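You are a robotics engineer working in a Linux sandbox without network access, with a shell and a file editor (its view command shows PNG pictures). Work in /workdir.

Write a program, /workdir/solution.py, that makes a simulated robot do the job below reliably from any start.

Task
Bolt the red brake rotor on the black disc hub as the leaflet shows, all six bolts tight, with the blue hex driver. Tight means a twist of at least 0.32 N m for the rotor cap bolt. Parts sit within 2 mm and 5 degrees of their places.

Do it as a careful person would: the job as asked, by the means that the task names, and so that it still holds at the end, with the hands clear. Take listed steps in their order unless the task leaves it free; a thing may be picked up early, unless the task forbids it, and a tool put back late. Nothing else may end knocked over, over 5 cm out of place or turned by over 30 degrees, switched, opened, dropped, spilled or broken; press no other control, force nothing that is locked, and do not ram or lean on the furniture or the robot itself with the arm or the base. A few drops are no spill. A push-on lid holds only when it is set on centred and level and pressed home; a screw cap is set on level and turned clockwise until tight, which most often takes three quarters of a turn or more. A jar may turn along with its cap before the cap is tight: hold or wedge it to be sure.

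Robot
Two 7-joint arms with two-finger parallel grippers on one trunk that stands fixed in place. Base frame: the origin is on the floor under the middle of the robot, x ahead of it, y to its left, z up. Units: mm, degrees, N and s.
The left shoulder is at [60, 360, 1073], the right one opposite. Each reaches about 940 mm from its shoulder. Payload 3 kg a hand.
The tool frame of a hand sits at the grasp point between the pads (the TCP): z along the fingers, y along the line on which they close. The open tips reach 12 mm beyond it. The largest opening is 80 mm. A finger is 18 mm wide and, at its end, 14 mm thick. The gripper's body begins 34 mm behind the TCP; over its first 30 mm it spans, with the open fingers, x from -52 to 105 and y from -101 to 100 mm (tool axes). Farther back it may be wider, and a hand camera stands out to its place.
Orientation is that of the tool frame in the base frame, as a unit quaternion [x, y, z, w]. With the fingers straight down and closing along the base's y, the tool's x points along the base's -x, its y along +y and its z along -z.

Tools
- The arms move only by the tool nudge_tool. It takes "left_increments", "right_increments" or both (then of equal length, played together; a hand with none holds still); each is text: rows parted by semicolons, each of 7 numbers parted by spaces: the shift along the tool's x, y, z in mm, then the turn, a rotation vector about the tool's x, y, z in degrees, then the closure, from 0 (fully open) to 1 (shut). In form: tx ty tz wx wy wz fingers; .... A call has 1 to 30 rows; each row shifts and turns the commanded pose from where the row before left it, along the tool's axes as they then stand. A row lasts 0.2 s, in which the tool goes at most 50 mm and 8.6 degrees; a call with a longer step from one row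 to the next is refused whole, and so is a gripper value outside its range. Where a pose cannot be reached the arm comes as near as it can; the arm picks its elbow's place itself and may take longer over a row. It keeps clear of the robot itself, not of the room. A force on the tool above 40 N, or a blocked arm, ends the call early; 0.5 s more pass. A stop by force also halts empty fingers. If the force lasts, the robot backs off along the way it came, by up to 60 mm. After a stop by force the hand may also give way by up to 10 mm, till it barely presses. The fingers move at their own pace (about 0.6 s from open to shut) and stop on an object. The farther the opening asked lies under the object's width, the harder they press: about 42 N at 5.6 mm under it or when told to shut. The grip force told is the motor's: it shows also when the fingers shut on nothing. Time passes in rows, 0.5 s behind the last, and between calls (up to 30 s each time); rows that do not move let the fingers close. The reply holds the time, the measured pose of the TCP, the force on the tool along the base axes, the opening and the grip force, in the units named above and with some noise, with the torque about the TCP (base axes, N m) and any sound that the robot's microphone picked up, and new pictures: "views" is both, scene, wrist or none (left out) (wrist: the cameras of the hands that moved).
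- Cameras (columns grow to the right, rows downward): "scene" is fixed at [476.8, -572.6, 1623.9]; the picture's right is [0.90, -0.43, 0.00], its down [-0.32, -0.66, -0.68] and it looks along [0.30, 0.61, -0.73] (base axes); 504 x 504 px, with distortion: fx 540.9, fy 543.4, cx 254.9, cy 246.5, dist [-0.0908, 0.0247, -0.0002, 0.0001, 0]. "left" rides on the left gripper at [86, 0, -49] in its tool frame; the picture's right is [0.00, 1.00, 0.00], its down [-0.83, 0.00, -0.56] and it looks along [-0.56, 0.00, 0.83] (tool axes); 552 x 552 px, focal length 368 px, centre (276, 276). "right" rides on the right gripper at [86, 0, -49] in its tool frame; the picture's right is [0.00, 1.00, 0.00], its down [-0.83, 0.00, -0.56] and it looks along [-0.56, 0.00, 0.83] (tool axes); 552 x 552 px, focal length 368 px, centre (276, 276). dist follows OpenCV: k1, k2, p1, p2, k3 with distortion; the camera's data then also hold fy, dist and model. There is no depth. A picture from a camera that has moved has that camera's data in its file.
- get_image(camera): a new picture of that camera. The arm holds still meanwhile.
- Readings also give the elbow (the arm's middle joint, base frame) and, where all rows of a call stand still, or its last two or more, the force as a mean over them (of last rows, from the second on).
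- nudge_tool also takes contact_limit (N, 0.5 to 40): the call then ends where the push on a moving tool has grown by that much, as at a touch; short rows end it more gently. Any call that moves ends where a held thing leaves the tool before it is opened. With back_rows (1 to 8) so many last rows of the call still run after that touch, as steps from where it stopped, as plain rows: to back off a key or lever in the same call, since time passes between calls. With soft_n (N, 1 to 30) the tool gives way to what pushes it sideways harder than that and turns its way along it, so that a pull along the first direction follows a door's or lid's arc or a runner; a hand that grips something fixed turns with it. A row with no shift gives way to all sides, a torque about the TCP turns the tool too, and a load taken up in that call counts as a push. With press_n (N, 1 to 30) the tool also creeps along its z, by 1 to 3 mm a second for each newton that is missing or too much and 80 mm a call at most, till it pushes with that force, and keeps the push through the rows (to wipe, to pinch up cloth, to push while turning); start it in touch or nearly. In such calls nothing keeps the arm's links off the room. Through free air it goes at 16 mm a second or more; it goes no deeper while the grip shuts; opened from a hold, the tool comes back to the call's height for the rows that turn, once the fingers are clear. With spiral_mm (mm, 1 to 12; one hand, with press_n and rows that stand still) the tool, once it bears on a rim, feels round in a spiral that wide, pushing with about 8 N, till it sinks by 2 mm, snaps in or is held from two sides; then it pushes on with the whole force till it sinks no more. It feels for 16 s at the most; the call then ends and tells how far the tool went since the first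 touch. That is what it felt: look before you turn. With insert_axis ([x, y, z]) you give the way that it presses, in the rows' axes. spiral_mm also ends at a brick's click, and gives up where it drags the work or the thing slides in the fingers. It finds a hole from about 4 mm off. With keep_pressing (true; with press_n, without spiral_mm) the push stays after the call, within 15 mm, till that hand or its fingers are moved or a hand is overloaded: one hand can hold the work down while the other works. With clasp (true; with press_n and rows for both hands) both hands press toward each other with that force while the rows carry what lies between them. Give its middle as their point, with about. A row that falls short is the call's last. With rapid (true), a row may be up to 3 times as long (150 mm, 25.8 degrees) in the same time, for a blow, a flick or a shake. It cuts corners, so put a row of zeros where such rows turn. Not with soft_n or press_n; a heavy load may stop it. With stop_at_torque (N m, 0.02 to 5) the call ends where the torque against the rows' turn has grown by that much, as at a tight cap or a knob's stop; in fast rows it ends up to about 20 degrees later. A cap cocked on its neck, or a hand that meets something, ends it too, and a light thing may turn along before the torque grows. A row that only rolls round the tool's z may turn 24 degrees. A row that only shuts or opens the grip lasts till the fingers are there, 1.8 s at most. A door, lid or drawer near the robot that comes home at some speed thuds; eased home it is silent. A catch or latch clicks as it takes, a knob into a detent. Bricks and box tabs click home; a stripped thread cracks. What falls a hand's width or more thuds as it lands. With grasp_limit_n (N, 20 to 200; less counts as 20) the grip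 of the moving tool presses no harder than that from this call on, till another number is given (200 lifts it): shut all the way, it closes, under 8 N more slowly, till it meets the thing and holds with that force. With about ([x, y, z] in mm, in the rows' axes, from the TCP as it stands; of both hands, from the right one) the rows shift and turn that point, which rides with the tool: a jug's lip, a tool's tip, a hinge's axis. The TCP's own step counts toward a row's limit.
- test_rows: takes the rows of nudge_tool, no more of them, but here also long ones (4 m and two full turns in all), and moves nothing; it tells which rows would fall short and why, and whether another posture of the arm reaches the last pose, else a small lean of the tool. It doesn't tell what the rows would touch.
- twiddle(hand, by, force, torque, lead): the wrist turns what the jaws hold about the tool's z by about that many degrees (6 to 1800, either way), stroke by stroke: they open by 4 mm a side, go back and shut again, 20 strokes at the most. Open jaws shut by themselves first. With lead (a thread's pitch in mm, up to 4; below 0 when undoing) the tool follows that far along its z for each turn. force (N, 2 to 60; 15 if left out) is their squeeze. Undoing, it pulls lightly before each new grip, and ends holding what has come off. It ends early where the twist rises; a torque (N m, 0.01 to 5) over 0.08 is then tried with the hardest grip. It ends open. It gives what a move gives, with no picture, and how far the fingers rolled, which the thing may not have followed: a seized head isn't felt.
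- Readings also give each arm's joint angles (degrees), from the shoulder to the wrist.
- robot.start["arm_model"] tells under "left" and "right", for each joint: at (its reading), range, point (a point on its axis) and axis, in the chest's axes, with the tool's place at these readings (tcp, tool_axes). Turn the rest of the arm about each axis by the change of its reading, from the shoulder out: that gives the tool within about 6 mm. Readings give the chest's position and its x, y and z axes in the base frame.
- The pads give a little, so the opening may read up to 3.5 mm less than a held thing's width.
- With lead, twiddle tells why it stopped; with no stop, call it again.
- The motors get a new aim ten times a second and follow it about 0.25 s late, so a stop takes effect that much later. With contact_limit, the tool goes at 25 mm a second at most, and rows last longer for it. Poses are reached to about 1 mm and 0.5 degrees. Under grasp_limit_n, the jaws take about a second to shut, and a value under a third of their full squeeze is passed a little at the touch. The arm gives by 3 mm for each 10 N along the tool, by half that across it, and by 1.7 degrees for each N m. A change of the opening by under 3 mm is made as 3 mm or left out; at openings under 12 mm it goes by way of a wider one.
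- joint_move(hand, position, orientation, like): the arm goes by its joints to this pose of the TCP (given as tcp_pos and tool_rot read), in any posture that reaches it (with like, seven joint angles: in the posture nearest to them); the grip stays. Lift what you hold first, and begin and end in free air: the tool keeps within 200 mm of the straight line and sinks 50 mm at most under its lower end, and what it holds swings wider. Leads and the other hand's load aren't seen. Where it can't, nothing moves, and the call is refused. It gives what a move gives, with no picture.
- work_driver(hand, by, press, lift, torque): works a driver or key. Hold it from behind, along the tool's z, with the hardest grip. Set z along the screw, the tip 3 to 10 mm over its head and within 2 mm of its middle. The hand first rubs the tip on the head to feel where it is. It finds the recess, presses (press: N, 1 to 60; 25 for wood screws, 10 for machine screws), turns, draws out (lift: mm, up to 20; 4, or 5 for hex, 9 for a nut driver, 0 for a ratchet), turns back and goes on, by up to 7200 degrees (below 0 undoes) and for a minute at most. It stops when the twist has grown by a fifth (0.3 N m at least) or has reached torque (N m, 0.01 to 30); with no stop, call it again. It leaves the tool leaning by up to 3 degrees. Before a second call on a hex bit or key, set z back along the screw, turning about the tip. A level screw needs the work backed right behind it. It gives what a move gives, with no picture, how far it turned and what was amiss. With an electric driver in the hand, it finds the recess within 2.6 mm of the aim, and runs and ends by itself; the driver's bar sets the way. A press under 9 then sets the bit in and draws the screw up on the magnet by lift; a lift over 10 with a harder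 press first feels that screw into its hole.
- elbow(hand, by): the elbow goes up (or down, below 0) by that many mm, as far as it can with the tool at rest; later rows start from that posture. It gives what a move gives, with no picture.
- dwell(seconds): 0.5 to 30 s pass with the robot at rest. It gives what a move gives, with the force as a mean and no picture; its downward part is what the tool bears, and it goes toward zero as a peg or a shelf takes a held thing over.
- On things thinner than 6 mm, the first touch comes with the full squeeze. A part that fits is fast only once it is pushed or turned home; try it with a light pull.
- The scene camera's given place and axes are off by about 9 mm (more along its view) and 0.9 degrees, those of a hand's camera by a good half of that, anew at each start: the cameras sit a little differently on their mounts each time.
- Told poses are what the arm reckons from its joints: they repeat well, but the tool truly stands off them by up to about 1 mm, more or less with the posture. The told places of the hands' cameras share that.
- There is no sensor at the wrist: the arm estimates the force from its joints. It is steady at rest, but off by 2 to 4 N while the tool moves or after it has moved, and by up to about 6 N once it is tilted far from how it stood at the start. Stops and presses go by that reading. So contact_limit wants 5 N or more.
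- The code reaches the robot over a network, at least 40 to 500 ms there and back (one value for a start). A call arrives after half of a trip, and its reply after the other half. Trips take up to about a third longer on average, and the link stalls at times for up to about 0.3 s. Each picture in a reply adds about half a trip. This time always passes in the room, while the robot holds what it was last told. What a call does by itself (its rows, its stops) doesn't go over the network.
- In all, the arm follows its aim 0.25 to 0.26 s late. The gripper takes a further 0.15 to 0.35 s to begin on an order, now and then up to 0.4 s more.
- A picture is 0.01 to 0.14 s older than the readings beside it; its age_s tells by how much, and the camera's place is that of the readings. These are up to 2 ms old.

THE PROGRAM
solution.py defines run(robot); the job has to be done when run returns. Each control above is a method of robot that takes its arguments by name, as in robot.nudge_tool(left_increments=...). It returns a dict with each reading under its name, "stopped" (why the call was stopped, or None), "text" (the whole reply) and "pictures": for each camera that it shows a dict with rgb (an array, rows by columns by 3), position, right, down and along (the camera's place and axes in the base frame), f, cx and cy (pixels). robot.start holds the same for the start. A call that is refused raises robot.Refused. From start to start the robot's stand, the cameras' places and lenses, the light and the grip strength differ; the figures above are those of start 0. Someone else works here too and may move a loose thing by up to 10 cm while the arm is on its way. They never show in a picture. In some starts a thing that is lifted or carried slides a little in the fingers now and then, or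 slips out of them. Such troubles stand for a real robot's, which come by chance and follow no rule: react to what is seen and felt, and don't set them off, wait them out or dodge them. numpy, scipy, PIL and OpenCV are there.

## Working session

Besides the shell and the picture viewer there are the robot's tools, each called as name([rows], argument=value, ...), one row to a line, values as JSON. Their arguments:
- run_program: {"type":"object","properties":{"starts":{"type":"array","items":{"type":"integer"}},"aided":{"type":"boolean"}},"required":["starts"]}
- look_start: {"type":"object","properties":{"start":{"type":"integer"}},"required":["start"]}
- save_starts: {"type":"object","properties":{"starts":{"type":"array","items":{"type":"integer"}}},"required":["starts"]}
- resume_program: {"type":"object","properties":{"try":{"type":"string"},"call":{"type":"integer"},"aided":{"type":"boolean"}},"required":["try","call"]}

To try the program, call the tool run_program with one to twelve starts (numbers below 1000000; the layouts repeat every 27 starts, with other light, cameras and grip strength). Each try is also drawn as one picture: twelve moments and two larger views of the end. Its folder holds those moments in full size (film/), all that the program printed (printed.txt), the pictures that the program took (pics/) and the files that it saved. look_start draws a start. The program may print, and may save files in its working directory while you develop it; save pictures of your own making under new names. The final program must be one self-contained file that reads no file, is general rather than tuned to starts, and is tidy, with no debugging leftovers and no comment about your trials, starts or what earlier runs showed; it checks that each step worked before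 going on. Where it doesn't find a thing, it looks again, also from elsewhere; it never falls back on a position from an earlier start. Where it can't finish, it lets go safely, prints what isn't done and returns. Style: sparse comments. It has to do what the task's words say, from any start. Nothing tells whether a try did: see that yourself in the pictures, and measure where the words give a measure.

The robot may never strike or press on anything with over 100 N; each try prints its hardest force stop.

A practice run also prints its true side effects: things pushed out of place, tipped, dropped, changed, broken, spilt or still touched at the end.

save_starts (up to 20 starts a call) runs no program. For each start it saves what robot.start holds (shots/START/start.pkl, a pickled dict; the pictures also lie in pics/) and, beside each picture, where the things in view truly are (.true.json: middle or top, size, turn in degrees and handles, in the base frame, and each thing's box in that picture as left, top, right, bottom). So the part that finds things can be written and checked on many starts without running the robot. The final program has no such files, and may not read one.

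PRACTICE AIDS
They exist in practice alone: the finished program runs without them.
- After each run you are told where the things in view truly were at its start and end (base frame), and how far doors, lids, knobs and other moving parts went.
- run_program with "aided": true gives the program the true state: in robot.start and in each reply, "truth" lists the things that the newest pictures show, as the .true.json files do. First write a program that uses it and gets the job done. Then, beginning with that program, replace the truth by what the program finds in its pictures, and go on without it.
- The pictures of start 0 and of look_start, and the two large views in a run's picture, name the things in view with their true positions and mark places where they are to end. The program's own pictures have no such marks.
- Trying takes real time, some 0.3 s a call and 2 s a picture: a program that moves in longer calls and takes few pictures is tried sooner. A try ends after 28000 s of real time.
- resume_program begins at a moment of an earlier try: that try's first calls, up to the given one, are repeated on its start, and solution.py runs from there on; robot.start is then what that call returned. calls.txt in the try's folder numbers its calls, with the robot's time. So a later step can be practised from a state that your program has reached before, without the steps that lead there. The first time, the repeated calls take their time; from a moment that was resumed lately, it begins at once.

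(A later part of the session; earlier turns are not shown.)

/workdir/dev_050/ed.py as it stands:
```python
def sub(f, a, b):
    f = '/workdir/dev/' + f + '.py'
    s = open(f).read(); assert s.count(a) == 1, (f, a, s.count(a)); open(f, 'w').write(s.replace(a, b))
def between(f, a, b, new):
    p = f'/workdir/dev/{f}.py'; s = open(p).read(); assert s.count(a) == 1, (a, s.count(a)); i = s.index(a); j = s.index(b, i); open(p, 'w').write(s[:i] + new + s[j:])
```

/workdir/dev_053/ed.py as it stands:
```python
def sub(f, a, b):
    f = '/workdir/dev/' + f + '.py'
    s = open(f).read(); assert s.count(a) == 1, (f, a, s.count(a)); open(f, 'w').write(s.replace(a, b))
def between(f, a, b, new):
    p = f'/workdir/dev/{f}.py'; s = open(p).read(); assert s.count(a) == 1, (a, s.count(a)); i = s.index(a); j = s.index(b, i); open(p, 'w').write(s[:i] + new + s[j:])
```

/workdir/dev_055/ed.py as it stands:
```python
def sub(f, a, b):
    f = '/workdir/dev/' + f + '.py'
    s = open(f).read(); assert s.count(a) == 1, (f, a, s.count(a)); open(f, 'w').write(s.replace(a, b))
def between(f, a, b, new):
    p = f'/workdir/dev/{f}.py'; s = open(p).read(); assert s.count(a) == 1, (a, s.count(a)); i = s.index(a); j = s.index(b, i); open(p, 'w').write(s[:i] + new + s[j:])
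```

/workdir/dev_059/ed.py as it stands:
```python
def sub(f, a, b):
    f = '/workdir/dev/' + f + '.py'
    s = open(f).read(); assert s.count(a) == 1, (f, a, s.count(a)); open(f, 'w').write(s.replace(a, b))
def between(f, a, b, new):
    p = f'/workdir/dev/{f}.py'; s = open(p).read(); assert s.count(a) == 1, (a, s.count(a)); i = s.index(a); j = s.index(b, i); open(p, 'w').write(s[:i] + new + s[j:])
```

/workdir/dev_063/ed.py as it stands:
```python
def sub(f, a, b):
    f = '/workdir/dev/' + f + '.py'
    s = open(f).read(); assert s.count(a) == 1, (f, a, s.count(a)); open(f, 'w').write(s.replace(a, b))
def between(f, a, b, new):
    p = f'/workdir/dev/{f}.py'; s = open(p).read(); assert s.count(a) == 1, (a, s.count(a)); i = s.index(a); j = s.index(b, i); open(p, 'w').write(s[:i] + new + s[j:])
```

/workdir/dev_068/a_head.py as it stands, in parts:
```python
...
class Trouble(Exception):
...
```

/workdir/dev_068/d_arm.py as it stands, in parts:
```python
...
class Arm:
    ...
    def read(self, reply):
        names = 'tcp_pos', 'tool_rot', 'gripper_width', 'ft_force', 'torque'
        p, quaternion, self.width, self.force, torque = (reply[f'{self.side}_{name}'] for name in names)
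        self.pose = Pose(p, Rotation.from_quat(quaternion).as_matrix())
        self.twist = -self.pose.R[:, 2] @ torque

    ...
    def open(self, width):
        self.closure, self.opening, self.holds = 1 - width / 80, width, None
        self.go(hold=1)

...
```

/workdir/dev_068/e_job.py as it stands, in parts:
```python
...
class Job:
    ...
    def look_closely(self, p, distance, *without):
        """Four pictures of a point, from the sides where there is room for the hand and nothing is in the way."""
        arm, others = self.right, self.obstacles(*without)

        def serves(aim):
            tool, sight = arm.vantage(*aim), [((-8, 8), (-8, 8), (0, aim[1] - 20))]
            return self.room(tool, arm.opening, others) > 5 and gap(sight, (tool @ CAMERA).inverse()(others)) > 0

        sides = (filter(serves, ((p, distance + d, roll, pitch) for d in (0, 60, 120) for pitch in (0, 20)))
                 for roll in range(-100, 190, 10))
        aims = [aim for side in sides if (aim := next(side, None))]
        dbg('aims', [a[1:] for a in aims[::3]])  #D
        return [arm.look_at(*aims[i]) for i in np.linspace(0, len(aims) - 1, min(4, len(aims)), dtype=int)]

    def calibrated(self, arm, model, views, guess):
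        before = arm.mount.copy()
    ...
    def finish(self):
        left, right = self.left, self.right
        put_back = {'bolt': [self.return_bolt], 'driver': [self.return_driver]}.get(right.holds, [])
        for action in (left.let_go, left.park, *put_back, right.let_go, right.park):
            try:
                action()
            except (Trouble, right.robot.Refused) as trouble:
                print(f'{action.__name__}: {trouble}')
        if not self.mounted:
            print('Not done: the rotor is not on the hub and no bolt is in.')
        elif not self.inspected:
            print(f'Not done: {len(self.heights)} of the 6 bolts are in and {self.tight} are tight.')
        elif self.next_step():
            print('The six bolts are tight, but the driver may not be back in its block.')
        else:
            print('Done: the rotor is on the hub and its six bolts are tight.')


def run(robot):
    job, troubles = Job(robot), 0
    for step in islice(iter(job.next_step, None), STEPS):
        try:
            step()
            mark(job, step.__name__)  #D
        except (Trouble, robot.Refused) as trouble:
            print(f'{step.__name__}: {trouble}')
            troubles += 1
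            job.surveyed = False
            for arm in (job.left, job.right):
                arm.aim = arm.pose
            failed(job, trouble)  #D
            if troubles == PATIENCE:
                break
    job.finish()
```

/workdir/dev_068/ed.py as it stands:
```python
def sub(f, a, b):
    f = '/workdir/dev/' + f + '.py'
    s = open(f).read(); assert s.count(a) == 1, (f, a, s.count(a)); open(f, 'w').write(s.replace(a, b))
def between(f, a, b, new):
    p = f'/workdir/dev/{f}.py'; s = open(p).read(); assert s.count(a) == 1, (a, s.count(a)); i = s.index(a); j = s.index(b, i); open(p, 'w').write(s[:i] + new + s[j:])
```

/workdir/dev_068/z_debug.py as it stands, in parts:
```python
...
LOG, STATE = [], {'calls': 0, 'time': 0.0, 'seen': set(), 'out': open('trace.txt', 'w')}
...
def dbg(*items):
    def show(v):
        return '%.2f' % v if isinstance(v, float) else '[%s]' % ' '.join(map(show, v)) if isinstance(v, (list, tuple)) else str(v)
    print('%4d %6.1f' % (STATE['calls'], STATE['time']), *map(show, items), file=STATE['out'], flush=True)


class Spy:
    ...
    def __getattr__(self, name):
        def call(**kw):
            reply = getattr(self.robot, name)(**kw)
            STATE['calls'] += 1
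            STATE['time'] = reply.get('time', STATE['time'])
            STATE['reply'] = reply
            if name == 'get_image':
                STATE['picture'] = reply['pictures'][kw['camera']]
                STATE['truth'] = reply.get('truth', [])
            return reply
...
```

```bash
cd /workdir; for r in 062_start160 063_start160 064_start160 065_start172 067_start187 070_start258 070_start253 069_start241 069_start247 067_start193; do echo == $r; grep -m1 -B9 -A7 " borne " runs/$r/trace.txt | grep -v "look\|TRUE" | cut -c1-135; done
```

```text
== 062_start160
  39   65.8 place [702.86  -2.72 929.87] 2.99
  40   68.1     r go 1 <814.10 -49.30 1017.80 y-126.62 t10.49> e [ 0.03  0.03 -0.19] f [1.60 -0.50 -0.10] tw -0.17 w 80.00 g 0.10  
  41   71.1     r go 11 <791.80 -47.80 931.20 y-156.68 t39.97> e [-0.5   0.07  0.38] f [0.90 -0.30 -0.50] tw -0.13 w 80.00 g 0.10  
  42   71.1 seen hub <835.48 -29.33 929.69 y-29.99 t0.00> 0.56 moved [ 0.62  0.4  -0.18] tried 0
  43   75.3     r go 16 <819.30 -35.90 895.90 y-157.15 t39.91> e [-0.23  0.23 -0.27] f [0.00 -0.60 0.20] tw -0.10 w 80.00 g 0.10  
  44   76.4     r go 2 <819.40 -36.20 895.80 y-157.15 t39.91> e [-0.13 -0.07 -0.37] f [0.00 -0.70 0.30] tw -0.10 w 80.00 g 0.20  
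  45   78.2     r go 1 <819.20 -36.00 895.60 y-156.89 t40.18> e [-0.33  0.13 -0.57] f [0.90 -1.20 -0.80] tw -0.03 w 38.00 g 0.10  
  46   82.5     r go 18 <823.70 -33.80 917.30 y-157.14 t39.75> e [ 1.41  1.15 -6.87] f [1.20 -1.10 -13.60] tw -0.30 w 38.20 g 2.00  
  46   82.5 borne 12.80 38.20
  47   87.5     r go 23 <729.50 -30.00 917.10 y-157.77 t40.03> e [0. 0. 0.] f [-3.20 -4.70 -9.90] tw -0.26 w 38.20 g 0.80 stopped in ro
  48   89.0     r go 5 <722.80 -28.20 916.10 y-158.02 t39.98> e [0. 0. 0.] f [-4.60 -4.80 -1.70] tw -0.20 w 38.20 g 1.60 stopped in row
  49   90.2     r go 4 <722.00 -28.30 915.90 y-158.07 t40.00> e [0. 0. 0.] f [-5.00 -5.80 -10.70] tw -0.35 w 38.50 g 2.10 stopped in ro
  50   95.1     r go 21 <702.90 -39.40 903.00 y-157.12 t40.07> e [ 2.98 -1.69 -1.17] f [2.10 -6.50 -7.70] tw -0.38 w 38.50 g 3.20  
  51   96.8     r go 5 <698.20 -40.90 897.60 y-157.20 t40.43> e [ 1.96 -1.62  2.43] f [-2.00 -6.90 -4.00] tw -0.27 w 38.50 g 2.40  
  52   98.2     r go 3 <697.40 -39.40 897.00 y-156.81 t40.20> e [ 1.16 -0.12  1.83] f [-2.70 -6.10 -3.00] tw -0.30 w 38.50 g 2.00  
  53   99.5     r go 3 <697.40 -39.30 897.00 y-156.81 t40.20> e [ 1.16 -0.02  1.83] f [-2.40 -6.20 -3.00] tw -0.30 w 38.50 g 2.00  
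== 063_start160
  41   72.8     r go 11 <792.40 -47.80 930.50 y-156.96 t39.99> e [ 0.06 -0.06  0.17] f [1.30 -1.30 -0.60] tw -0.11 w 80.00 g 0.00  
  42   72.8 seen hub <835.67 -29.06 929.53 y-30.03 t0.00> 0.56 moved [0.77 0.53 0.15] tried 0
  43   77.0     r go 16 <818.80 -36.70 896.70 y-156.79 t40.02> e [-0.92 -0.84  0.7 ] f [0.90 -0.60 0.20] tw 0.05 w 80.00 g 0.10  
  44   78.2     r go 2 <818.80 -36.80 896.20 y-156.79 t40.02> e [-0.92 -0.94  0.2 ] f [0.80 -0.70 -0.10] tw 0.06 w 80.00 g 0.20  
  45   79.5     r go 3 <819.20 -36.00 896.10 y-156.79 t40.02> e [-0.52 -0.14  0.1 ] f [0.50 -0.70 -0.70] tw 0.05 w 80.00 g 0.10  
  46   80.8     r go 3 <819.20 -36.00 896.20 y-156.79 t40.02> e [-0.52 -0.14  0.2 ] f [0.50 -0.70 -0.70] tw 0.04 w 80.00 g 0.00  
  47   82.1     r go 1 <819.70 -36.00 895.90 y-157.37 t40.01> e [ 0.24 -0.07 -0.2 ] f [1.70 -1.40 -0.50] tw -0.12 w 38.00 g 0.10  
  48   86.4     r go 18 <824.40 -34.10 917.50 y-157.37 t39.37> e [ 1.92  0.58 -6.5 ] f [1.80 -1.90 -19.70] tw -0.31 w 39.00 g 16.40  
  48   86.4 borne 19.20 39.00
  49   92.5     r go 23 <710.40 -27.80 922.80 y-157.36 t39.47> e [ 1.38 -0.82 -1.06] f [0.60 -1.10 -19.20] tw -0.22 w 38.80 g 16.10  
  50   94.4     r go 6 <710.60 -0.90 923.00 y-157.55 t39.77> e [ 1.58 -0.92 -0.86] f [0.00 -1.00 -20.50] tw -0.31 w 38.80 g 16.40  
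  51   97.8     r go 23 <705.10 -8.80 911.50 y-158.31 t39.90> e [0. 0. 0.] f [-1.00 -5.90 -11.30] tw -0.32 w 38.80 g 1.50 stopped in ro
  52  100.4     r go 9 <683.60 -12.10 898.60 y-157.49 t40.23> e [ 0.33 -1.14  3.6 ] f [-2.10 -6.70 -8.30] tw -0.37 w 39.00 g 2.10  
  53  101.7     r go 3 <683.60 -11.90 898.60 y-157.31 t40.37> e [ 0.33 -0.94  3.6 ] f [-2.40 -8.20 -5.20] tw -0.35 w 39.20 g 3.00  
  54  103.0     r go 3 <683.30 -10.60 897.70 y-156.79 t40.02> e [0.03 0.36 2.7 ] f [-4.50 -6.40 -3.40] tw -0.36 w 38.80 g 1.40  
  55  104.3     r go 3 <683.40 -10.50 897.50 y-156.65 t40.01> e [0.13 0.46 2.5 ] f [-3.00 -5.30 -2.30] tw -0.31 w 38.80 g 1.00  
== 064_start160
  40   69.7     r go 1 <813.60 -49.30 1018.30 y-126.57 t10.06> e [-0.21  0.01  0.03] f [1.00 -0.40 -0.10] tw -0.06 w 80.00 g 0.00  
  41   72.7     r go 11 <792.70 -48.00 930.20 y-156.87 t40.11> e [ 0.11 -0.3  -0.12] f [1.20 -1.50 -0.60] tw -0.08 w 80.00 g 0.10  
  42   72.7 seen hub <835.66 -29.37 929.58 y-30.02 t0.00> 0.59 moved [0.51 0.18 0.21] tried 0
  43   76.9     r go 16 <819.00 -37.00 895.60 y-156.87 t40.11> e [-0.71 -0.83 -0.46] f [0.20 -0.20 -0.20] tw -0.02 w 80.00 g 0.00  
  44   78.0     r go 2 <819.10 -37.10 895.90 y-156.87 t40.11> e [-0.61 -0.93 -0.16] f [0.20 -0.20 -0.30] tw -0.02 w 80.00 g 0.10  
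  45   79.4     r go 3 <819.80 -35.90 895.70 y-156.87 t40.11> e [ 0.09  0.27 -0.36] f [-0.10 -0.60 0.80] tw -0.05 w 80.00 g 0.00  
  46   80.7     r go 1 <819.80 -35.90 895.70 y-156.87 t40.11> e [ 0.09  0.27 -0.36] f [-0.10 -0.60 0.80] tw -0.05 w 38.00 g 0.00  
  47   85.0     r go 18 <824.20 -34.00 917.30 y-157.02 t39.91> e [ 1.73  0.99 -6.76] f [1.20 -2.30 -19.60] tw -0.04 w 35.20 g 2.00  
  47   85.0 borne 20.40 35.20
  48   90.3     r go 23 <710.60 -25.90 917.20 y-157.02 t39.91> e [ 1.32  1.04 -6.64] f [-0.70 -1.90 -20.70] tw -0.22 w 35.20 g 2.40  
  49   92.2     r go 6 <710.30 1.00 916.70 y-157.02 t39.91> e [ 1.02  0.94 -7.14] f [-0.70 -2.20 -19.50] tw -0.00 w 35.20 g 2.00  
  50   97.5     r go 23 <689.70 -7.30 899.10 y-156.92 t39.86> e [ 2.5   2.05 -4.96] f [1.30 0.30 -17.40] tw -0.04 w 35.20 g 2.10  
  51   99.4     r go 5 <684.40 -9.60 894.80 y-156.81 t39.93> e [ 0.88  1.32 -0.26] f [1.00 -0.90 0.80] tw 0.01 w 37.50 g 0.10  
  52  100.8     r go 3 <684.10 -10.40 894.60 y-157.04 t40.35> e [ 0.58  0.52 -0.46] f [0.70 -1.20 -0.10] tw -0.10 w 37.50 g 0.00  
  53  102.0     r go 3 <684.10 -10.50 894.60 y-157.04 t40.35> e [ 0.58  0.42 -0.46] f [0.70 -1.20 -0.10] tw -0.10 w 37.50 g 0.10  
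  54  103.9     r go 1 <683.90 -10.30 894.80 y-157.15 t39.64> e [ 0.09  0.41 -0.03] f [0.70 -1.70 0.30] tw -0.23 w 80.00 g 0.10  
== 065_start172
  41   76.9     r go 11 <792.10 -48.00 930.80 y-156.84 t39.77> e [-0.47 -0.08  0.19] f [1.70 0.40 0.60] tw -0.01 w 80.10 g 0.00  
  42   76.9 seen hub <835.88 -29.63 929.66 y-30.03 t0.00> 0.62 moved [0.75 0.15 0.  ] tried 0
  43   81.2     r go 16 <820.20 -36.80 895.20 y-156.84 t39.77> e [ 0.27 -0.37 -0.94] f [1.40 -0.40 1.30] tw 0.30 w 80.10 g 0.00  
  44   82.3     r go 2 <820.20 -36.90 895.40 y-156.84 t39.77> e [ 0.27 -0.47 -0.74] f [1.40 -0.40 1.30] tw 0.29 w 80.10 g 0.10  
  45   83.6     r go 3 <820.20 -36.90 895.40 y-156.84 t39.77> e [ 0.27 -0.47 -0.74] f [1.40 -0.40 1.30] tw 0.28 w 80.10 g 0.00  
  46   85.0     r go 3 <819.70 -35.40 895.30 y-156.54 t40.07> e [-0.23  1.03 -0.84] f [1.60 -0.80 0.60] tw 0.09 w 80.10 g 0.00  
  47   86.3     r go 1 <820.10 -36.10 895.70 y-157.17 t40.36> e [ 0.29 -0.18 -0.02] f [1.30 -1.10 0.60] tw -0.03 w 38.10 g 0.10  
  48   90.6     r go 18 <824.40 -35.30 917.90 y-157.84 t39.85> e [ 1.71 -0.04 -6.24] f [1.80 0.20 -17.80] tw -0.22 w 39.20 g 15.30  
  48   90.6 borne 18.40 39.20
  49   92.2     r go 23 <812.90 -34.40 917.20 y-158.06 t40.11> e [0. 0. 0.] f [-1.00 -1.80 -11.20] tw -0.13 w 38.50 g 0.50 stopped in r
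  50   94.7     r go 21 <777.00 -31.60 916.40 y-158.83 t40.13> e [0. 0. 0.] f [-2.90 -3.30 -8.60] tw -0.19 w 38.50 g 1.00 stopped in ro
  51   96.2     r go 14 <767.70 -31.10 912.10 y-159.16 t39.86> e [0. 0. 0.] f [-3.40 -3.20 -7.60] tw -0.21 w 38.50 g 0.70 stopped in ro
  52  101.7     r go 24 <748.60 -39.90 900.30 y-156.92 t39.86> e [ 2.98  0.61 -3.84] f [3.20 -1.10 -12.10] tw -0.13 w 38.50 g 1.30  
  53  103.4     r go 5 <743.40 -41.40 895.50 y-156.39 t40.01> e [1.46 0.67 0.36] f [1.00 0.60 1.10] tw 0.14 w 38.10 g 0.20  
  54  104.7     r go 3 <742.50 -41.80 895.00 y-156.78 t39.58> e [ 0.56  0.27 -0.14] f [1.10 0.10 0.60] tw 0.08 w 38.10 g 0.20  
  55  106.1     r go 3 <742.40 -41.80 894.70 y-157.01 t40.01> e [ 0.46  0.27 -0.44] f [1.20 -0.10 0.50] tw 0.02 w 38.10 g 0.10  
== 067_start187
  41   66.5     r go 11 <793.40 -48.50 930.60 y-156.81 t40.20> e [ 0.34 -0.   -0.25] f [0.40 -1.70 3.00] tw 0.10 w 80.00 g 0.00  
  42   66.5 seen hub <836.06 -30.09 930.00 y-29.90 t0.00> 0.60 moved [0.43 0.3  0.11] tried 0
  43   70.4     r go 16 <819.90 -37.40 896.70 y-156.81 t40.20> e [-0.21 -0.52  0.22] f [0.80 -0.70 2.30] tw 0.12 w 80.00 g 0.10  
  44   71.4     r go 2 <819.90 -37.40 896.50 y-156.81 t40.20> e [-0.21 -0.52  0.02] f [0.90 -0.80 2.10] tw 0.13 w 80.00 g 0.00  
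  45   72.6     r go 3 <819.90 -37.40 896.60 y-156.81 t40.20> e [-0.21 -0.52  0.12] f [0.70 -0.70 2.20] tw 0.14 w 80.00 g 0.00  
  46   73.8     r go 3 <820.20 -36.60 896.50 y-157.20 t40.04> e [0.09 0.28 0.02] f [1.50 -0.80 2.30] tw -0.01 w 80.00 g 0.00  
  47   75.2     r go 1 <820.20 -36.90 896.10 y-157.15 t39.64> e [ 0.09 -0.02 -0.38] f [2.00 -1.30 2.30] tw 0.08 w 38.20 g 0.10  
  48   79.4     r go 18 <824.90 -34.80 917.40 y-156.52 t39.30> e [ 2.03  0.9  -7.08] f [4.60 0.90 -17.80] tw 0.11 w 42.80 g 18.90  
  48   79.4 borne 20.10 42.80
  49   84.8     r go 23 <710.40 -29.10 923.10 y-156.94 t39.38> e [ 0.64 -1.31 -1.28] f [4.30 -3.00 -18.00] tw 0.29 w 42.80 g 19.10  
  50   86.6     r go 6 <710.40 -1.80 923.10 y-156.97 t39.88> e [ 0.64 -1.01 -1.28] f [3.80 -2.80 -17.60] tw 0.15 w 42.80 g 19.20  
  51   92.4     r go 23 <687.70 -8.30 907.00 y-156.52 t40.55> e [0. 0. 0.] f [-0.90 -1.90 -1.00] tw 0.05 w 38.40 g 2.20 stopped in row 
  52   94.2     r go 6 <682.50 -8.20 897.90 y-156.64 t40.12> e [-1.49  3.54  2.42] f [-3.80 1.70 -2.90] tw 0.31 w 39.20 g 2.30  
  53   95.5     r go 3 <683.00 -8.80 897.10 y-156.52 t40.28> e [-0.99  2.94  1.62] f [-3.50 4.50 -2.90] tw 0.33 w 39.60 g 3.40  
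  54   96.7     r go 3 <683.10 -9.50 896.80 y-156.65 t40.28> e [-0.89  2.24  1.32] f [-3.20 6.00 -2.00] tw 0.31 w 39.60 g 3.70  
  55   98.5     r go 1 <683.60 -9.90 897.80 y-156.83 t40.42> e [0.05 0.72 1.66] f [2.30 -0.70 1.30] tw 0.03 w 80.00 g 0.00  
== 070_start258
  41   66.4     r go 11 <791.80 -48.60 931.80 y-157.09 t40.00> e [-0.99  0.04  0.43] f [-2.40 -3.60 0.00] tw -0.07 w 80.20 g 0.10  
  42   66.4 seen hub <835.92 -29.73 930.20 y-30.12 t0.00> 0.63 moved [ 0.55  0.82 -0.22] tried 0
  43   70.3     r go 16 <819.70 -37.40 896.20 y-157.24 t39.90> e [-0.26 -0.89 -0.48] f [-1.90 -3.70 -1.60] tw -0.23 w 80.20 g 0.10  
  44   71.3     r go 2 <819.70 -37.30 896.60 y-157.14 t40.02> e [-0.26 -0.79 -0.08] f [-2.00 -3.50 -1.60] tw -0.23 w 80.20 g 0.00  
  45   72.5     r go 3 <819.70 -37.30 896.50 y-157.14 t40.02> e [-0.26 -0.79 -0.18] f [-2.00 -3.50 -1.60] tw -0.20 w 80.20 g 0.10  
  46   73.6     r go 3 <820.30 -36.20 896.50 y-157.14 t40.02> e [ 0.34  0.31 -0.18] f [-1.90 -2.60 -1.50] tw -0.21 w 80.20 g 0.10  
  47   75.5     r go 1 <820.30 -36.20 896.40 y-157.10 t39.89> e [ 0.17  0.16 -0.19] f [-1.80 -2.40 -1.50] tw -0.21 w 37.60 g 0.10  
  48   80.5     r go 18 <822.90 -34.20 924.60 y-156.82 t39.82> e [ 0.18  1.14 -0.08] f [-2.10 -1.60 -20.30] tw -0.41 w 45.20 g 21.60  
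  48   80.5 borne 18.80 45.20
  49   86.4     r go 23 <709.90 -27.60 923.10 y-156.82 t39.82> e [ 0.4   0.34 -1.8 ] f [-1.40 -3.00 -19.40] tw -0.30 w 45.20 g 20.70  
  50   88.2     r go 6 <709.70 -0.50 923.30 y-156.82 t39.82> e [ 0.2   0.44 -1.6 ] f [-3.50 -2.80 -20.60] tw -0.29 w 45.20 g 21.30  
  51   94.2     r go 24 <689.90 -12.80 908.60 y-157.49 t40.07> e [ 2.49 -2.47  3.92] f [-1.00 -9.00 -11.00] tw -0.18 w 40.30 g 5.20  
  52   96.3     r go 5 <690.20 -18.00 902.80 y-157.94 t40.88> e [ 6.47 -6.11  7.12] f [-2.30 -16.90 2.70] tw -0.22 w 41.00 g 7.10  
  53   97.7     r go 4 <689.60 -17.50 901.80 y-157.48 t40.73> e [ 5.87 -5.61  6.12] f [2.70 -20.60 6.70] tw -0.19 w 42.60 g 9.80  
  54   99.1     r go 4 <683.70 -14.10 896.80 y-157.52 t39.66> e [-0.03 -2.21  1.12] f [-6.90 -22.70 5.10] tw -0.27 w 41.80 g 7.60  
  55  101.5     r go 1 <684.30 -13.90 899.90 y-158.71 t40.13> e [ 0.59 -0.9   3.66] f [-4.50 -0.50 -8.10] tw -0.25 w 78.70 g 0.00  
== 070_start253
  41   81.0     r go 11 <793.30 -48.70 930.40 y-157.08 t40.10> e [ 0.18 -0.51  0.13] f [-1.40 -1.10 -0.70] tw -0.25 w 80.10 g 0.00  
  42   81.0 seen hub <835.84 -29.83 929.72 y-30.03 t0.00> 0.63 moved [0.14 0.26 0.41] tried 0
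  43   85.4     r go 15 <819.80 -37.20 896.40 y-157.09 t40.00> e [-0.08 -0.59  0.2 ] f [-2.70 -1.60 0.30] tw -0.25 w 80.10 g 0.10  
  44   86.6     r go 2 <819.80 -37.20 896.40 y-157.18 t39.98> e [-0.08 -0.59  0.2 ] f [-2.70 -1.60 0.10] tw -0.27 w 80.10 g 0.20  
  45   88.1     r go 3 <819.80 -37.20 896.30 y-157.18 t39.98> e [-0.08 -0.59  0.1 ] f [-2.70 -1.60 0.10] tw -0.26 w 80.10 g 0.20  
  46   89.6     r go 3 <820.50 -36.40 896.30 y-157.18 t39.98> e [0.62 0.21 0.1 ] f [-1.70 -1.50 0.60] tw -0.27 w 80.10 g 0.10  
  47   91.0     r go 1 <819.60 -36.90 896.30 y-156.83 t40.15> e [-0.59 -0.39  0.05] f [-2.00 -0.60 -1.40] tw -0.29 w 37.70 g 0.10  
  48   95.5     r go 18 <823.80 -34.40 917.20 y-156.84 t39.77> e [ 1.16  1.04 -7.  ] f [-2.20 -1.10 -21.10] tw -0.30 w 38.20 g 2.10  
  48   95.5 borne 19.70 38.20
  49  100.9     r go 23 <710.60 -28.50 916.60 y-156.84 t39.77> e [ 0.77 -1.02 -7.19] f [-1.10 -2.10 -19.80] tw -0.36 w 38.20 g 2.00  
  50  103.0     r go 6 <710.70 -2.00 917.50 y-156.84 t39.77> e [ 0.87 -1.52 -6.29] f [-1.10 -2.50 -20.00] tw -0.20 w 38.20 g 2.20  
  51  108.5     r go 23 <689.60 -10.70 899.20 y-156.69 t39.87> e [ 1.86 -0.83 -5.  ] f [-0.70 0.40 -14.10] tw -0.08 w 38.20 g 1.80  
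  52  110.3     r go 5 <685.10 -12.80 894.80 y-156.83 t40.15> e [ 1.04 -1.36 -0.4 ] f [-1.20 -1.40 1.30] tw 0.05 w 37.70 g 0.10  
  53  111.8     r go 3 <684.40 -12.30 894.40 y-156.83 t40.15> e [ 0.34 -0.86 -0.8 ] f [-0.70 -1.50 0.10] tw -0.07 w 37.70 g 0.00  
  54  113.2     r go 3 <684.40 -12.30 894.30 y-156.83 t40.15> e [ 0.34 -0.86 -0.9 ] f [-0.70 -1.60 0.10] tw -0.08 w 37.70 g 0.00  
  55  114.7     r go 1 <684.40 -12.10 894.40 y-156.84 t40.04> e [ 0.17 -0.23 -0.35] f [-1.60 -0.80 0.40] tw -0.09 w 79.30 g 0.20  
== 069_start241
  40   64.8     r go 1 <814.40 -48.70 1017.90 y-126.96 t10.45> e [0.23 0.25 0.11] f [-0.20 1.40 0.40] tw -0.13 w 80.10 g 0.10  
  41   67.6     r go 11 <792.90 -47.70 930.20 y-156.98 t40.06> e [ 0.56  0.11 -0.44] f [-0.60 1.30 0.30] tw -0.22 w 80.10 g 0.00  
  42   67.6 seen hub <835.67 -29.62 929.96 y-29.84 t0.00> 0.60 moved [0.77 0.05 0.27] tried 0
  43   71.3     r go 15 <818.90 -36.80 895.70 y-157.24 t40.28> e [-0.82 -0.38 -0.74] f [0.20 0.50 1.40] tw -0.18 w 80.10 g 0.00  
  44   72.2     r go 2 <819.00 -36.80 895.90 y-157.24 t40.28> e [-0.72 -0.38 -0.54] f [0.30 0.40 1.30] tw -0.19 w 80.10 g 0.00  
  45   73.4     r go 3 <819.40 -36.50 896.00 y-157.24 t40.28> e [-0.32 -0.08 -0.44] f [0.10 0.70 1.00] tw -0.23 w 80.10 g 0.00  
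  46   74.8     r go 1 <819.30 -36.30 896.20 y-156.99 t39.95> e [-0.42  0.12 -0.24] f [0.20 1.50 0.40] tw -0.35 w 37.80 g 0.00  
  47   78.9     r go 18 <824.20 -34.40 917.40 y-157.05 t39.60> e [ 1.72  0.84 -7.04] f [-0.50 0.70 -21.10] tw -0.29 w 37.80 g 0.00  
  47   78.9 borne 21.50 37.80
  48   84.1     r go 23 <710.60 -26.40 917.10 y-157.14 t39.59> e [ 1.57  0.67 -7.07] f [0.40 2.20 -19.20] tw -0.19 w 37.80 g 0.00  
  49   85.9     r go 6 <710.20 1.50 918.00 y-157.05 t39.60> e [ 1.17  1.57 -6.17] f [-0.30 1.50 -19.00] tw -0.29 w 37.80 g 0.10  
  50   91.0     r go 23 <690.00 -8.10 899.10 y-157.09 t39.73> e [ 3.05  1.37 -5.34] f [2.20 2.40 -17.50] tw -0.23 w 37.80 g 0.00  
  51   92.6     r go 5 <684.40 -9.30 895.80 y-156.99 t39.95> e [1.13 1.74 0.36] f [1.10 3.10 1.70] tw -0.26 w 38.40 g 0.00  
  52   93.8     r go 3 <684.00 -10.60 895.40 y-157.00 t39.85> e [ 0.73  0.44 -0.04] f [1.60 2.10 1.70] tw -0.25 w 38.40 g 0.10  
  53   94.9     r go 3 <683.30 -11.10 894.40 y-156.83 t40.15> e [ 0.03 -0.06 -1.04] f [0.60 2.60 -0.50] tw -0.32 w 38.40 g 0.10  
  54   96.6     r go 1 <683.30 -11.10 894.50 y-156.83 t40.15> e [ 0.03 -0.06 -0.94] f [0.60 2.60 -0.50] tw -0.31 w 79.20 g 0.10  
== 069_start247
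  41   67.8     r go 11 <791.70 -49.00 931.50 y-156.99 t39.95> e [-0.52 -0.64  0.71] f [0.90 0.30 1.00] tw 0.03 w 80.00 g 0.00  
  42   67.8 seen hub <835.84 -29.91 929.67 y-29.99 t0.00> 0.54 moved [ 1.05  0.32 -0.17] tried 0
  43   71.7     r go 16 <819.60 -37.70 895.20 y-156.94 t39.93> e [-0.29 -0.99 -0.95] f [1.20 0.60 0.20] tw 0.02 w 80.00 g 0.00  
  44   72.7     r go 2 <819.60 -37.70 895.40 y-156.94 t39.93> e [-0.29 -0.99 -0.75] f [1.10 0.70 0.40] tw 0.05 w 80.00 g 0.20  
  45   73.9     r go 3 <819.60 -37.30 895.50 y-156.48 t39.88> e [-0.29 -0.59 -0.65] f [1.90 1.60 0.00] tw 0.08 w 80.00 g 0.00  
  46   75.0     r go 3 <819.60 -37.20 895.60 y-156.48 t39.88> e [-0.29 -0.49 -0.55] f [1.80 1.50 -0.10] tw 0.10 w 80.00 g 0.10  
  47   76.7     r go 1 <820.00 -36.20 896.10 y-157.25 t40.06> e [0.26 0.75 0.23] f [1.00 0.20 -0.60] tw 0.02 w 37.70 g 0.10  
  48   80.9     r go 18 <824.90 -34.70 917.60 y-157.25 t39.69> e [ 2.25  0.83 -6.55] f [1.20 0.00 -18.80] tw 0.06 w 38.60 g 3.30  
  48   80.9 borne 18.20 38.60
  49   86.1     r go 23 <710.40 -25.60 917.00 y-157.25 t39.69> e [ 1.48  2.03 -7.32] f [0.90 0.00 -19.90] tw 0.14 w 38.60 g 2.20  
  50   87.9     r go 6 <710.60 0.90 917.60 y-157.34 t39.67> e [ 1.68  1.53 -6.72] f [1.40 1.00 -19.10] tw 0.13 w 38.60 g 2.60  
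  51   93.2     r go 24 <689.50 -7.10 899.70 y-157.15 t39.91> e [ 2.67  2.93 -4.45] f [1.40 1.60 -10.30] tw 0.19 w 38.30 g 2.00  
  52   94.8     r go 5 <684.70 -9.50 895.40 y-157.33 t40.05> e [1.55 2.1  0.25] f [1.40 -0.20 -0.10] tw 0.07 w 37.70 g 0.00  
  53   96.0     r go 3 <684.00 -10.40 894.50 y-157.33 t40.05> e [ 0.85  1.2  -0.65] f [1.40 1.10 -0.20] tw 0.07 w 37.70 g 0.10  
  54   97.2     r go 3 <683.30 -11.00 895.50 y-156.85 t40.32> e [0.15 0.6  0.35] f [1.00 0.20 -0.20] tw 0.15 w 37.70 g 0.10  
  55   98.9     r go 1 <683.30 -10.90 895.50 y-156.67 t39.92> e [0.07 0.4  0.18] f [1.00 0.00 0.40] tw 0.01 w 80.00 g 0.00  
== 067_start193
  40   68.6     r go 1 <814.40 -47.70 1017.90 y-126.54 t10.20> e [ 0.25 -0.05  0.08] f [0.70 -1.00 0.70] tw 0.10 w 80.00 g 0.10  
  41   71.5     r go 11 <792.20 -47.70 930.30 y-157.11 t40.16> e [-0.24  0.33 -0.24] f [1.50 1.80 0.70] tw -0.01 w 80.00 g 0.10  
  42   71.5 seen hub <835.87 -29.65 929.23 y-30.07 t0.00> 0.59 moved [ 0.86  0.25 -0.36] tried 0
  43   75.5     r go 16 <820.20 -35.80 895.00 y-157.22 t40.11> e [ 0.29  0.65 -0.71] f [0.90 -0.20 2.50] tw -0.14 w 80.00 g 0.00  
  44   76.6     r go 2 <820.20 -35.70 895.00 y-157.22 t40.11> e [ 0.29  0.75 -0.71] f [0.90 -0.10 2.80] tw -0.15 w 80.00 g 0.00  
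  45   77.9     r go 3 <819.90 -36.30 894.70 y-156.42 t40.23> e [-0.01  0.15 -1.01] f [0.80 0.60 2.40] tw -0.11 w 80.00 g 0.10  
  46   79.9     r go 1 <820.00 -36.10 894.80 y-156.44 t40.19> e [ 0.09  0.35 -0.91] f [1.40 0.10 1.70] tw -0.17 w 38.50 g 0.10  
  47   84.1     r go 18 <824.50 -34.90 917.10 y-156.64 t39.85> e [ 1.83  0.37 -6.61] f [1.20 0.10 -18.60] tw -0.14 w 37.60 g 0.10  
  47   84.1 borne 20.30 37.60
  48   89.3     r go 23 <710.10 -26.30 915.90 y-156.59 t39.83> e [ 0.97  0.99 -8.17] f [1.20 0.40 -18.70] tw -0.13 w 37.60 g 0.00  
  49   91.2     r go 6 <710.50 0.70 916.00 y-156.60 t39.72> e [ 1.37  0.99 -8.07] f [1.80 -0.80 -18.30] tw -0.06 w 37.60 g 0.10  
  50   96.6     r go 24 <690.80 -7.60 898.60 y-156.65 t40.01> e [ 3.75  2.1  -5.11] f [6.00 1.80 -14.40] tw -0.19 w 37.70 g 0.20  
  51   98.3     r go 5 <685.20 -9.80 892.60 y-156.64 t40.12> e [ 1.83  1.46 -2.11] f [1.60 0.70 0.30] tw -0.13 w 37.80 g 0.10  
  52   99.5     r go 3 <684.50 -10.80 893.50 y-156.60 t39.99> e [ 1.13  0.46 -1.21] f [2.00 0.80 -0.30] tw -0.04 w 37.80 g 0.10  
  53  100.8     r go 3 <683.30 -11.10 894.70 y-157.13 t39.96> e [-0.07  0.16 -0.01] f [2.20 0.50 -0.90] tw -0.07 w 37.80 g 0.00  
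  54  102.5     r go 1 <683.40 -11.20 894.60 y-156.99 t39.95> e [ 0.03  0.06 -0.11] f [2.40 0.40 -0.90] tw -0.08 w 79.90 g 0.20  
```

```bash
cd /workdir; grep -h -o -i "sound.*" runs/06[6-9]*/trace.txt runs/070*/trace.txt | sed 's/[0-9.]\+//g' | sort | uniq -c | sort -rn | head; grep -il crack runs/*/trace.txt | head; ls v pics | head -40; ls dev | grep -i leaf; ls runs/070_start250/pics | head -30
```

```text
pics:

v:
a.png
b.png
end_068.png
scenes0.png
scenes1.png
scenes2.png
000_left.json
000_left.png
000_right.json
000_right.png
000_scene.json
000_scene.png
010_left.json
010_left.png
012_left.json
012_left.png
015_left.json
015_left.png
017_left.json
017_left.png
020_left.json
020_left.png
024_right.json
024_right.png
027_right.json
027_right.png
029_right.json
029_right.png
032_right.json
032_right.png
035_right.json
035_right.png
037_right.json
037_right.png
040_right.json
040_right.png
```

```bash
cd /workdir; python3 - <<'E'
from PIL import Image
ims=[Image.open(f'runs/070_start250/pics/{n}_right.png').convert('RGB').rotate(180).resize((828,828),Image.LANCZOS) for n in ('035','037')]
s=Image.new('RGB',(1656,828))
for i,m in enumerate(ims): s.paste(m,(828*i,0))
s.save('v/a.png')
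E
grep -n "sound\|hear\|thud\|click" runs/070_start248/trace.txt | head -5; ls runs | head -12
```

```text
003_start1
004_start1
005_start1
006_start1
007_start1
008_start1
009_start1
010_start1
011_start1
012_start1
013_start1
014_start1
```

View /workdir/v/a.png

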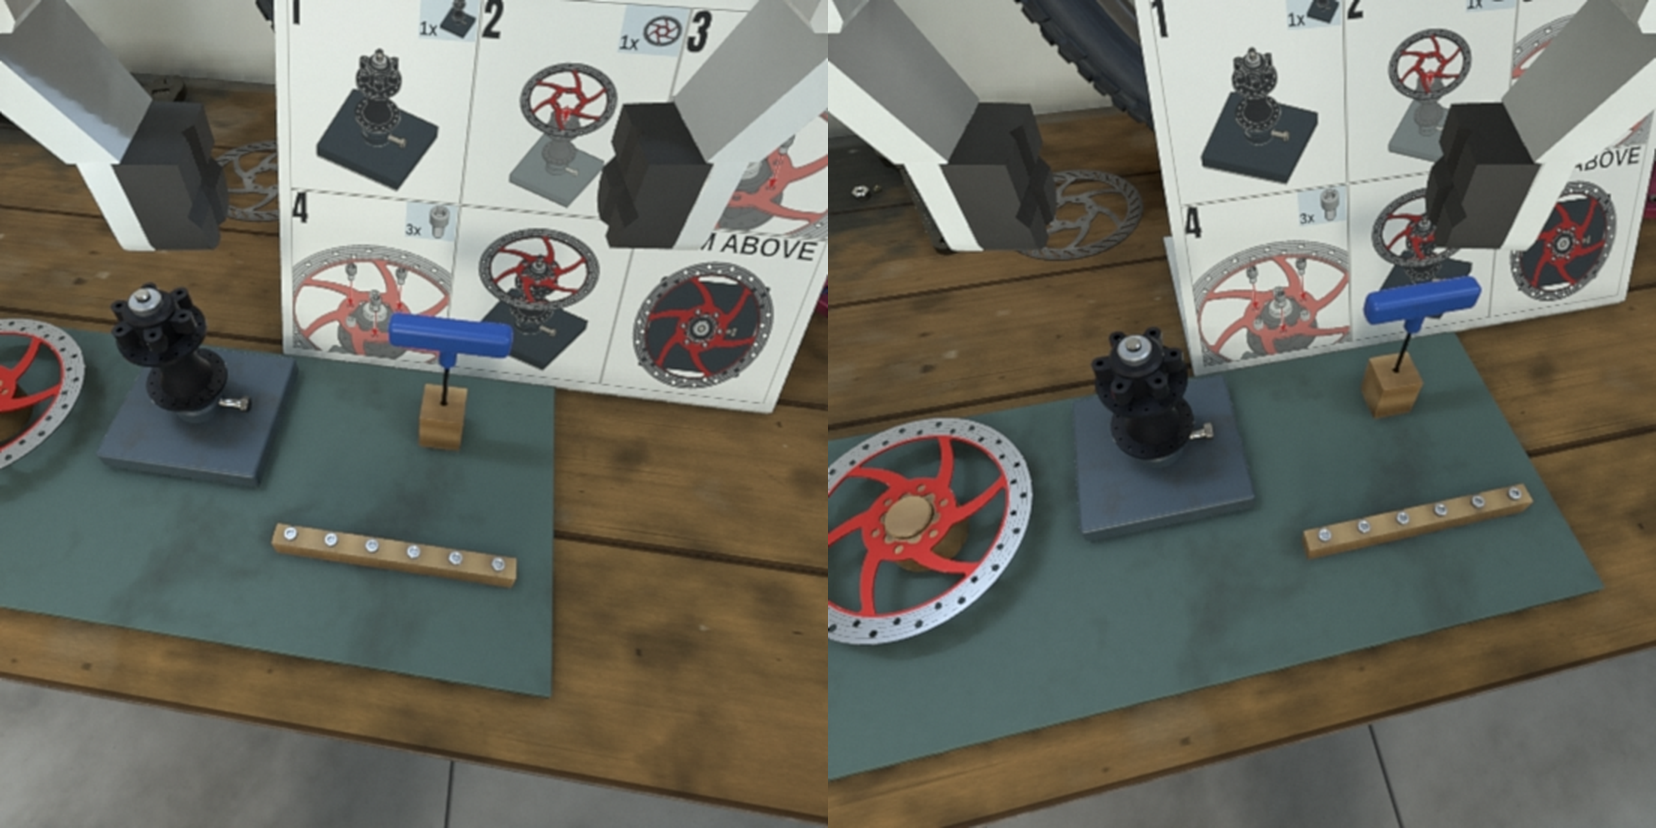

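```bash
cd /workdir; grep -n "===== take_driver" -A3 runs/070_start250/trace.txt | cut -c1-140 | head; cat > solution.py <<'E'
def run(robot):
    for kw in (dict(right_increments='0 0 -45 0 0 0 1; 0 0 -45 0 0 0 1; 0 0 -45 0 0 0 1'), dict(right_increments='0 0 0 0 0 0 0; 0 0 0 0 0 0 0; 0 0 0 0 0 0 0; 0 0 0 0 0 0 0')):
        r = robot.nudge_tool(**kw)
        print(list(r))
        print(r['text'])
    r = robot.dwell(seconds=1)
    print(list(r)); print(r['text'])
E
```

```text
204: 145  270.8 ===== take_driver
205- 146  276.5     r go 21 <683.10 -2.20 1072.50 y34.66 t0.11> e [-0.57 -0.01 -0.35] f [-1.50 -3.00 0.60] tw 0.08 w 17.10 g 30.30  
206- 147  277.9     r go 3 <683.00 -2.10 1062.80 y34.66 t0.16> e [-0.67  0.09 -0.05] f [-1.20 -3.20 1.70] tw 0.09 w 17.10 g 29.70  
207- 148  279.9     r go 6 <695.20 -1.50 1063.00 y34.66 t0.11> e [-0.52  0.06  0.15] f [-2.70 -2.50 1.30] tw -0.00 w 17.10 g 30.20  
--
534: 368  792.2 ===== take_driver
535- 369  797.9     r go 21 <687.80 42.00 1071.70 y37.45 t0.11> e [-0.1   0.04 -0.16] f [-0.40 -1.60 -0.10] tw 0.05 w 17.10 g 29.50  
536- 370  799.3     r go 3 <688.10 42.30 1061.60 y37.81 t0.23> e [ 0.2   0.34 -0.26] f [0.20 -0.70 2.60] tw 0.12 w 17.10 g 29.90  
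537- 371  801.3     r go 6 <675.50 41.20 1061.60 y38.28 t0.11> e [-0.35 -0.22 -0.26] f [0.30 -0.90 1.10] tw 0.13 w 17.10 g 29.70  
```

resume_program(try="070_start250", call=145)

```text
start 250: the program ran to its end; ended at 277 s after 3 calls; force stops 0; side effects: none; picture: runs/071_start250/film.png
truly, at the start (base frame, mm): red brake rotor middle [660.0, 190.0, 838.0], turned -70.0 degrees; rotor cap bolt middle [590.0, -80.0, 825.0], turned -90.0 degrees; rotor cap bolt middle [590.0, -108.0, 825.0], turned -90.0 degrees; rotor cap bolt middle [590.0, -136.0, 825.0], turned -90.0 degrees; rotor cap bolt middle [590.0, -164.0, 825.0], turned -90.0 degrees; rotor cap bolt middle [590.0, -192.0, 825.0], turned -90.0 degrees; rotor cap bolt middle [590.0, -220.0, 825.0], turned -90.0 degrees; blue hex driver middle [700.0, -170.0, 871.0], turned -90.0 degrees; black disc hub middle [685.0, 20.0, 877.0], turned -90.0 degrees; rotor job board middle [640.0, 20.0, 824.0], turned -90.0 degrees; green star driver middle [630.0, 479.0, 806.0], turned -90.0 degrees; rotor leaflet middle [860.0, -230.0, 933.0], turned -90.0 degrees
truly, at the end (base frame, mm): red brake rotor middle [685.0, 20.0, 931.0], turned -90.0 degrees; rotor cap bolt middle [590.0, -80.0, 825.0], turned -90.0 degrees; rotor cap bolt middle [590.0, -108.0, 825.0], turned -90.0 degrees; rotor cap bolt middle [590.0, -136.0, 825.0], turned -90.0 degrees; rotor cap bolt middle [667.0, 32.0, 936.0], turned -121.0 degrees; rotor cap bolt middle [705.0, 30.0, 936.0], turned -70.0 degrees; rotor cap bolt middle [684.0, -2.0, 936.0], turned -10.0 degrees; blue hex driver middle [699.0, -171.0, 871.0], turned -90.0 degrees; rotor leaflet middle [860.0, -230.0, 933.0], turned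 -90.0 degrees; black disc hub middle [685.0, 20.0, 877.0], turned -90.0 degrees; rotor job board middle [640.0, 20.0, 824.0], turned -90.0 degrees; wavy brake rotor middle [1084.0, -251.0, 1172.0], turned -88.0 degrees; green star driver middle [630.0, 479.0, 806.0], turned -90.0 degrees; mountain bike wheel middle [1113.0, -251.0, 1165.0], turned -88.0 degrees; mountain bike axle middle [1129.0, -250.0, 1160.0], turned to -0.0 degrees (shut 0.0, open 360.0)
truly, parts that move: mountain bike axle turns from 0 (shut) to 360 (open) degrees: -0 at the start, -0 to -0 on the way, -0 at the end
0]]
['stopped', 'text', 'time', 'left_tcp_pos', 'left_tool_rot', 'left_ft_force', 'left_mean force', 'left_torque', 'left_gripper_width', 'left_grasp_force', 'left_joint angles', 'left_elbow', 'right_tcp_pos', 'right_tool_rot', 'right_ft_force', 'right_mean force', 'right_torque', 'right_gripper_width', 'right_grasp_force', 'right_joint angles', 'right_elbow', "right joints allow a turn about the tool's z of", 'chest position', 'chest axes', 'heard', 'pictures']
time: 275.1
left_tcp_pos: [400.7, 399.0, 1151.2]
left_tool_rot: [0.0, 1.0, 0.001, 0.0]
left_ft_force: [1.5, 0.0, 0.5]
left_mean force: [1.57, -0.11, 0.37]
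left_torque: [-0.07, 0.28, -0.07]
left_gripper_width: 26.9
left_grasp_force: 0.0
left_joint angles: [-27.4, -41.4, 16.4, 143.0, 10.9, 77.5, -17.3]
left_elbow: [-62.0, 270.0, 1362.0]
right_tcp_pos: [698.7, -169.6, 1121.3]
right_tool_rot: [-0.706, 0.708, -0.001, 0.001]
right_ft_force: [-0.7, 0.2, 0.5]
right_mean force: [-0.57, 0.17, 0.36]
right_torque: [0.04, 0.08, 0.16]
right_gripper_width: 79.8
right_grasp_force: 0.1
right_joint angles: [-24.9, 29.5, 54.4, 83.3, -24.1, 79.3, -59.5]
right_elbow: [266.9, -382.0, 1324.1]
right joints allow a turn about the tool's z of: [190.0, -160.0]
chest position: [0.0, 0.0, 1073.2]
chest axes: [[1.0, 0.0, 0.0], [0.0, 1.0, 0.0], [0.0, 0.0, 1.0]]
heard: thud
['stopped', 'text', 'time', 'left_tcp_pos', 'left_tool_rot', 'left_ft_force', 'left_mean force', 'left_torque', 'left_gripper_width', 'left_grasp_force', 'left_joint angles', 'left_elbow', 'right_tcp_pos', 'right_tool_rot', 'right_ft_force', 'right_mean force', 'right_torque', 'right_gripper_width', 'right_grasp_force', 'right_joint angles', 'right_elbow', 'chest position', 'chest axes', 'pictures']
time: 276.9
left_tcp_pos: [400.7, 399.0, 1151.2]
left_tool_rot: [0.0, 1.0, 0.001, 0.0]
left_ft_force: [1.6, 0.0, 0.3]
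left_mean force: [1.58, -0.11, 0.38]
left_torque: [-0.08, 0.3, -0.08]
left_gripper_width: 26.9
left_grasp_force: 0.0
left_joint angles: [-27.4, -41.4, 16.4, 143.0, 10.9, 77.5, -17.3]
left_elbow: [-62.0, 270.0, 1362.0]
right_tcp_pos: [698.7, -169.6, 1121.3]
right_tool_rot: [-0.706, 0.708, -0.001, 0.001]
right_ft_force: [-0.6, 0.1, 0.5]
right_mean force: [-0.6, 0.19, 0.5]
right_torque: [0.05, 0.08, 0.17]
right_gripper_width: 79.8
right_grasp_force: 0.1
right_joint angles: [-24.9, 29.5, 54.4, 83.3, -24.1, 79.3, -59.5]
right_elbow: [266.9, -382.0, 1324.1]
chest position: [0.0, 0.0, 1073.2]
chest axes: [[1.0, 0.0, 0.0], [0.0, 1.0, 0.0], [0.0, 0.0, 1.0]]
```

```bash
cd /workdir; python3 - <<'E'
exec(open('/workdir/dev/ed.py').read())
sub('z_debug',"""            STATE['reply'] = reply
""","""            STATE['reply'] = reply
            if reply.get('heard'):
                dbg('HEARD', name, reply['heard'])
""")
sub('e_job',"""        dbg('aims', [a[1:] for a in aims[::3]])  #D
""","""        dbg('aims', [a[1:] for a in aims[::3]])  #D
        if not aims:
            raise Trouble('there is no clear view of the fallen part')
""")
sub('e_job',"""        except (Trouble, robot.Refused) as trouble:
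            print(f'{step.__name__}: {trouble}')""","""        except (Trouble, ValueError, robot.Refused) as trouble:
            print(f'{step.__name__}: {trouble}')""")
sub('e_job',"""            except (Trouble, right.robot.Refused) as trouble:""","""            except (Trouble, ValueError, right.robot.Refused) as trouble:""")
E
./build.sh; for d in runs/056_* runs/059_* runs/066_* runs/069_* runs/070_*; do echo $(grep -A1 -m1 "===== take_driver" $d/trace.txt | tail -1 | sed 's/.* g //' | cut -d' ' -f1) $d; done | sort -n | sed -n '1,4p;$!{h;d}' ; for d in runs/056_* runs/059_* runs/066_* runs/069_* runs/070_*; do echo $(grep -A1 -m1 "===== take_driver" $d/trace.txt | tail -1 | sed 's/.* g //' | cut -d' ' -f1) $d; done | sort -n | tail -8
```

```text
1835 solution.py
runs/059_start214
21.00 runs/066_start229
21.30 runs/059_start221
21.40 runs/056_start201
39.80 runs/056_start200
40.70 runs/070_start252
41.00 runs/056_start203
41.20 runs/059_start217
41.40 runs/070_start253
41.90 runs/066_start234
43.30 runs/066_start232
45.60 runs/059_start223
```

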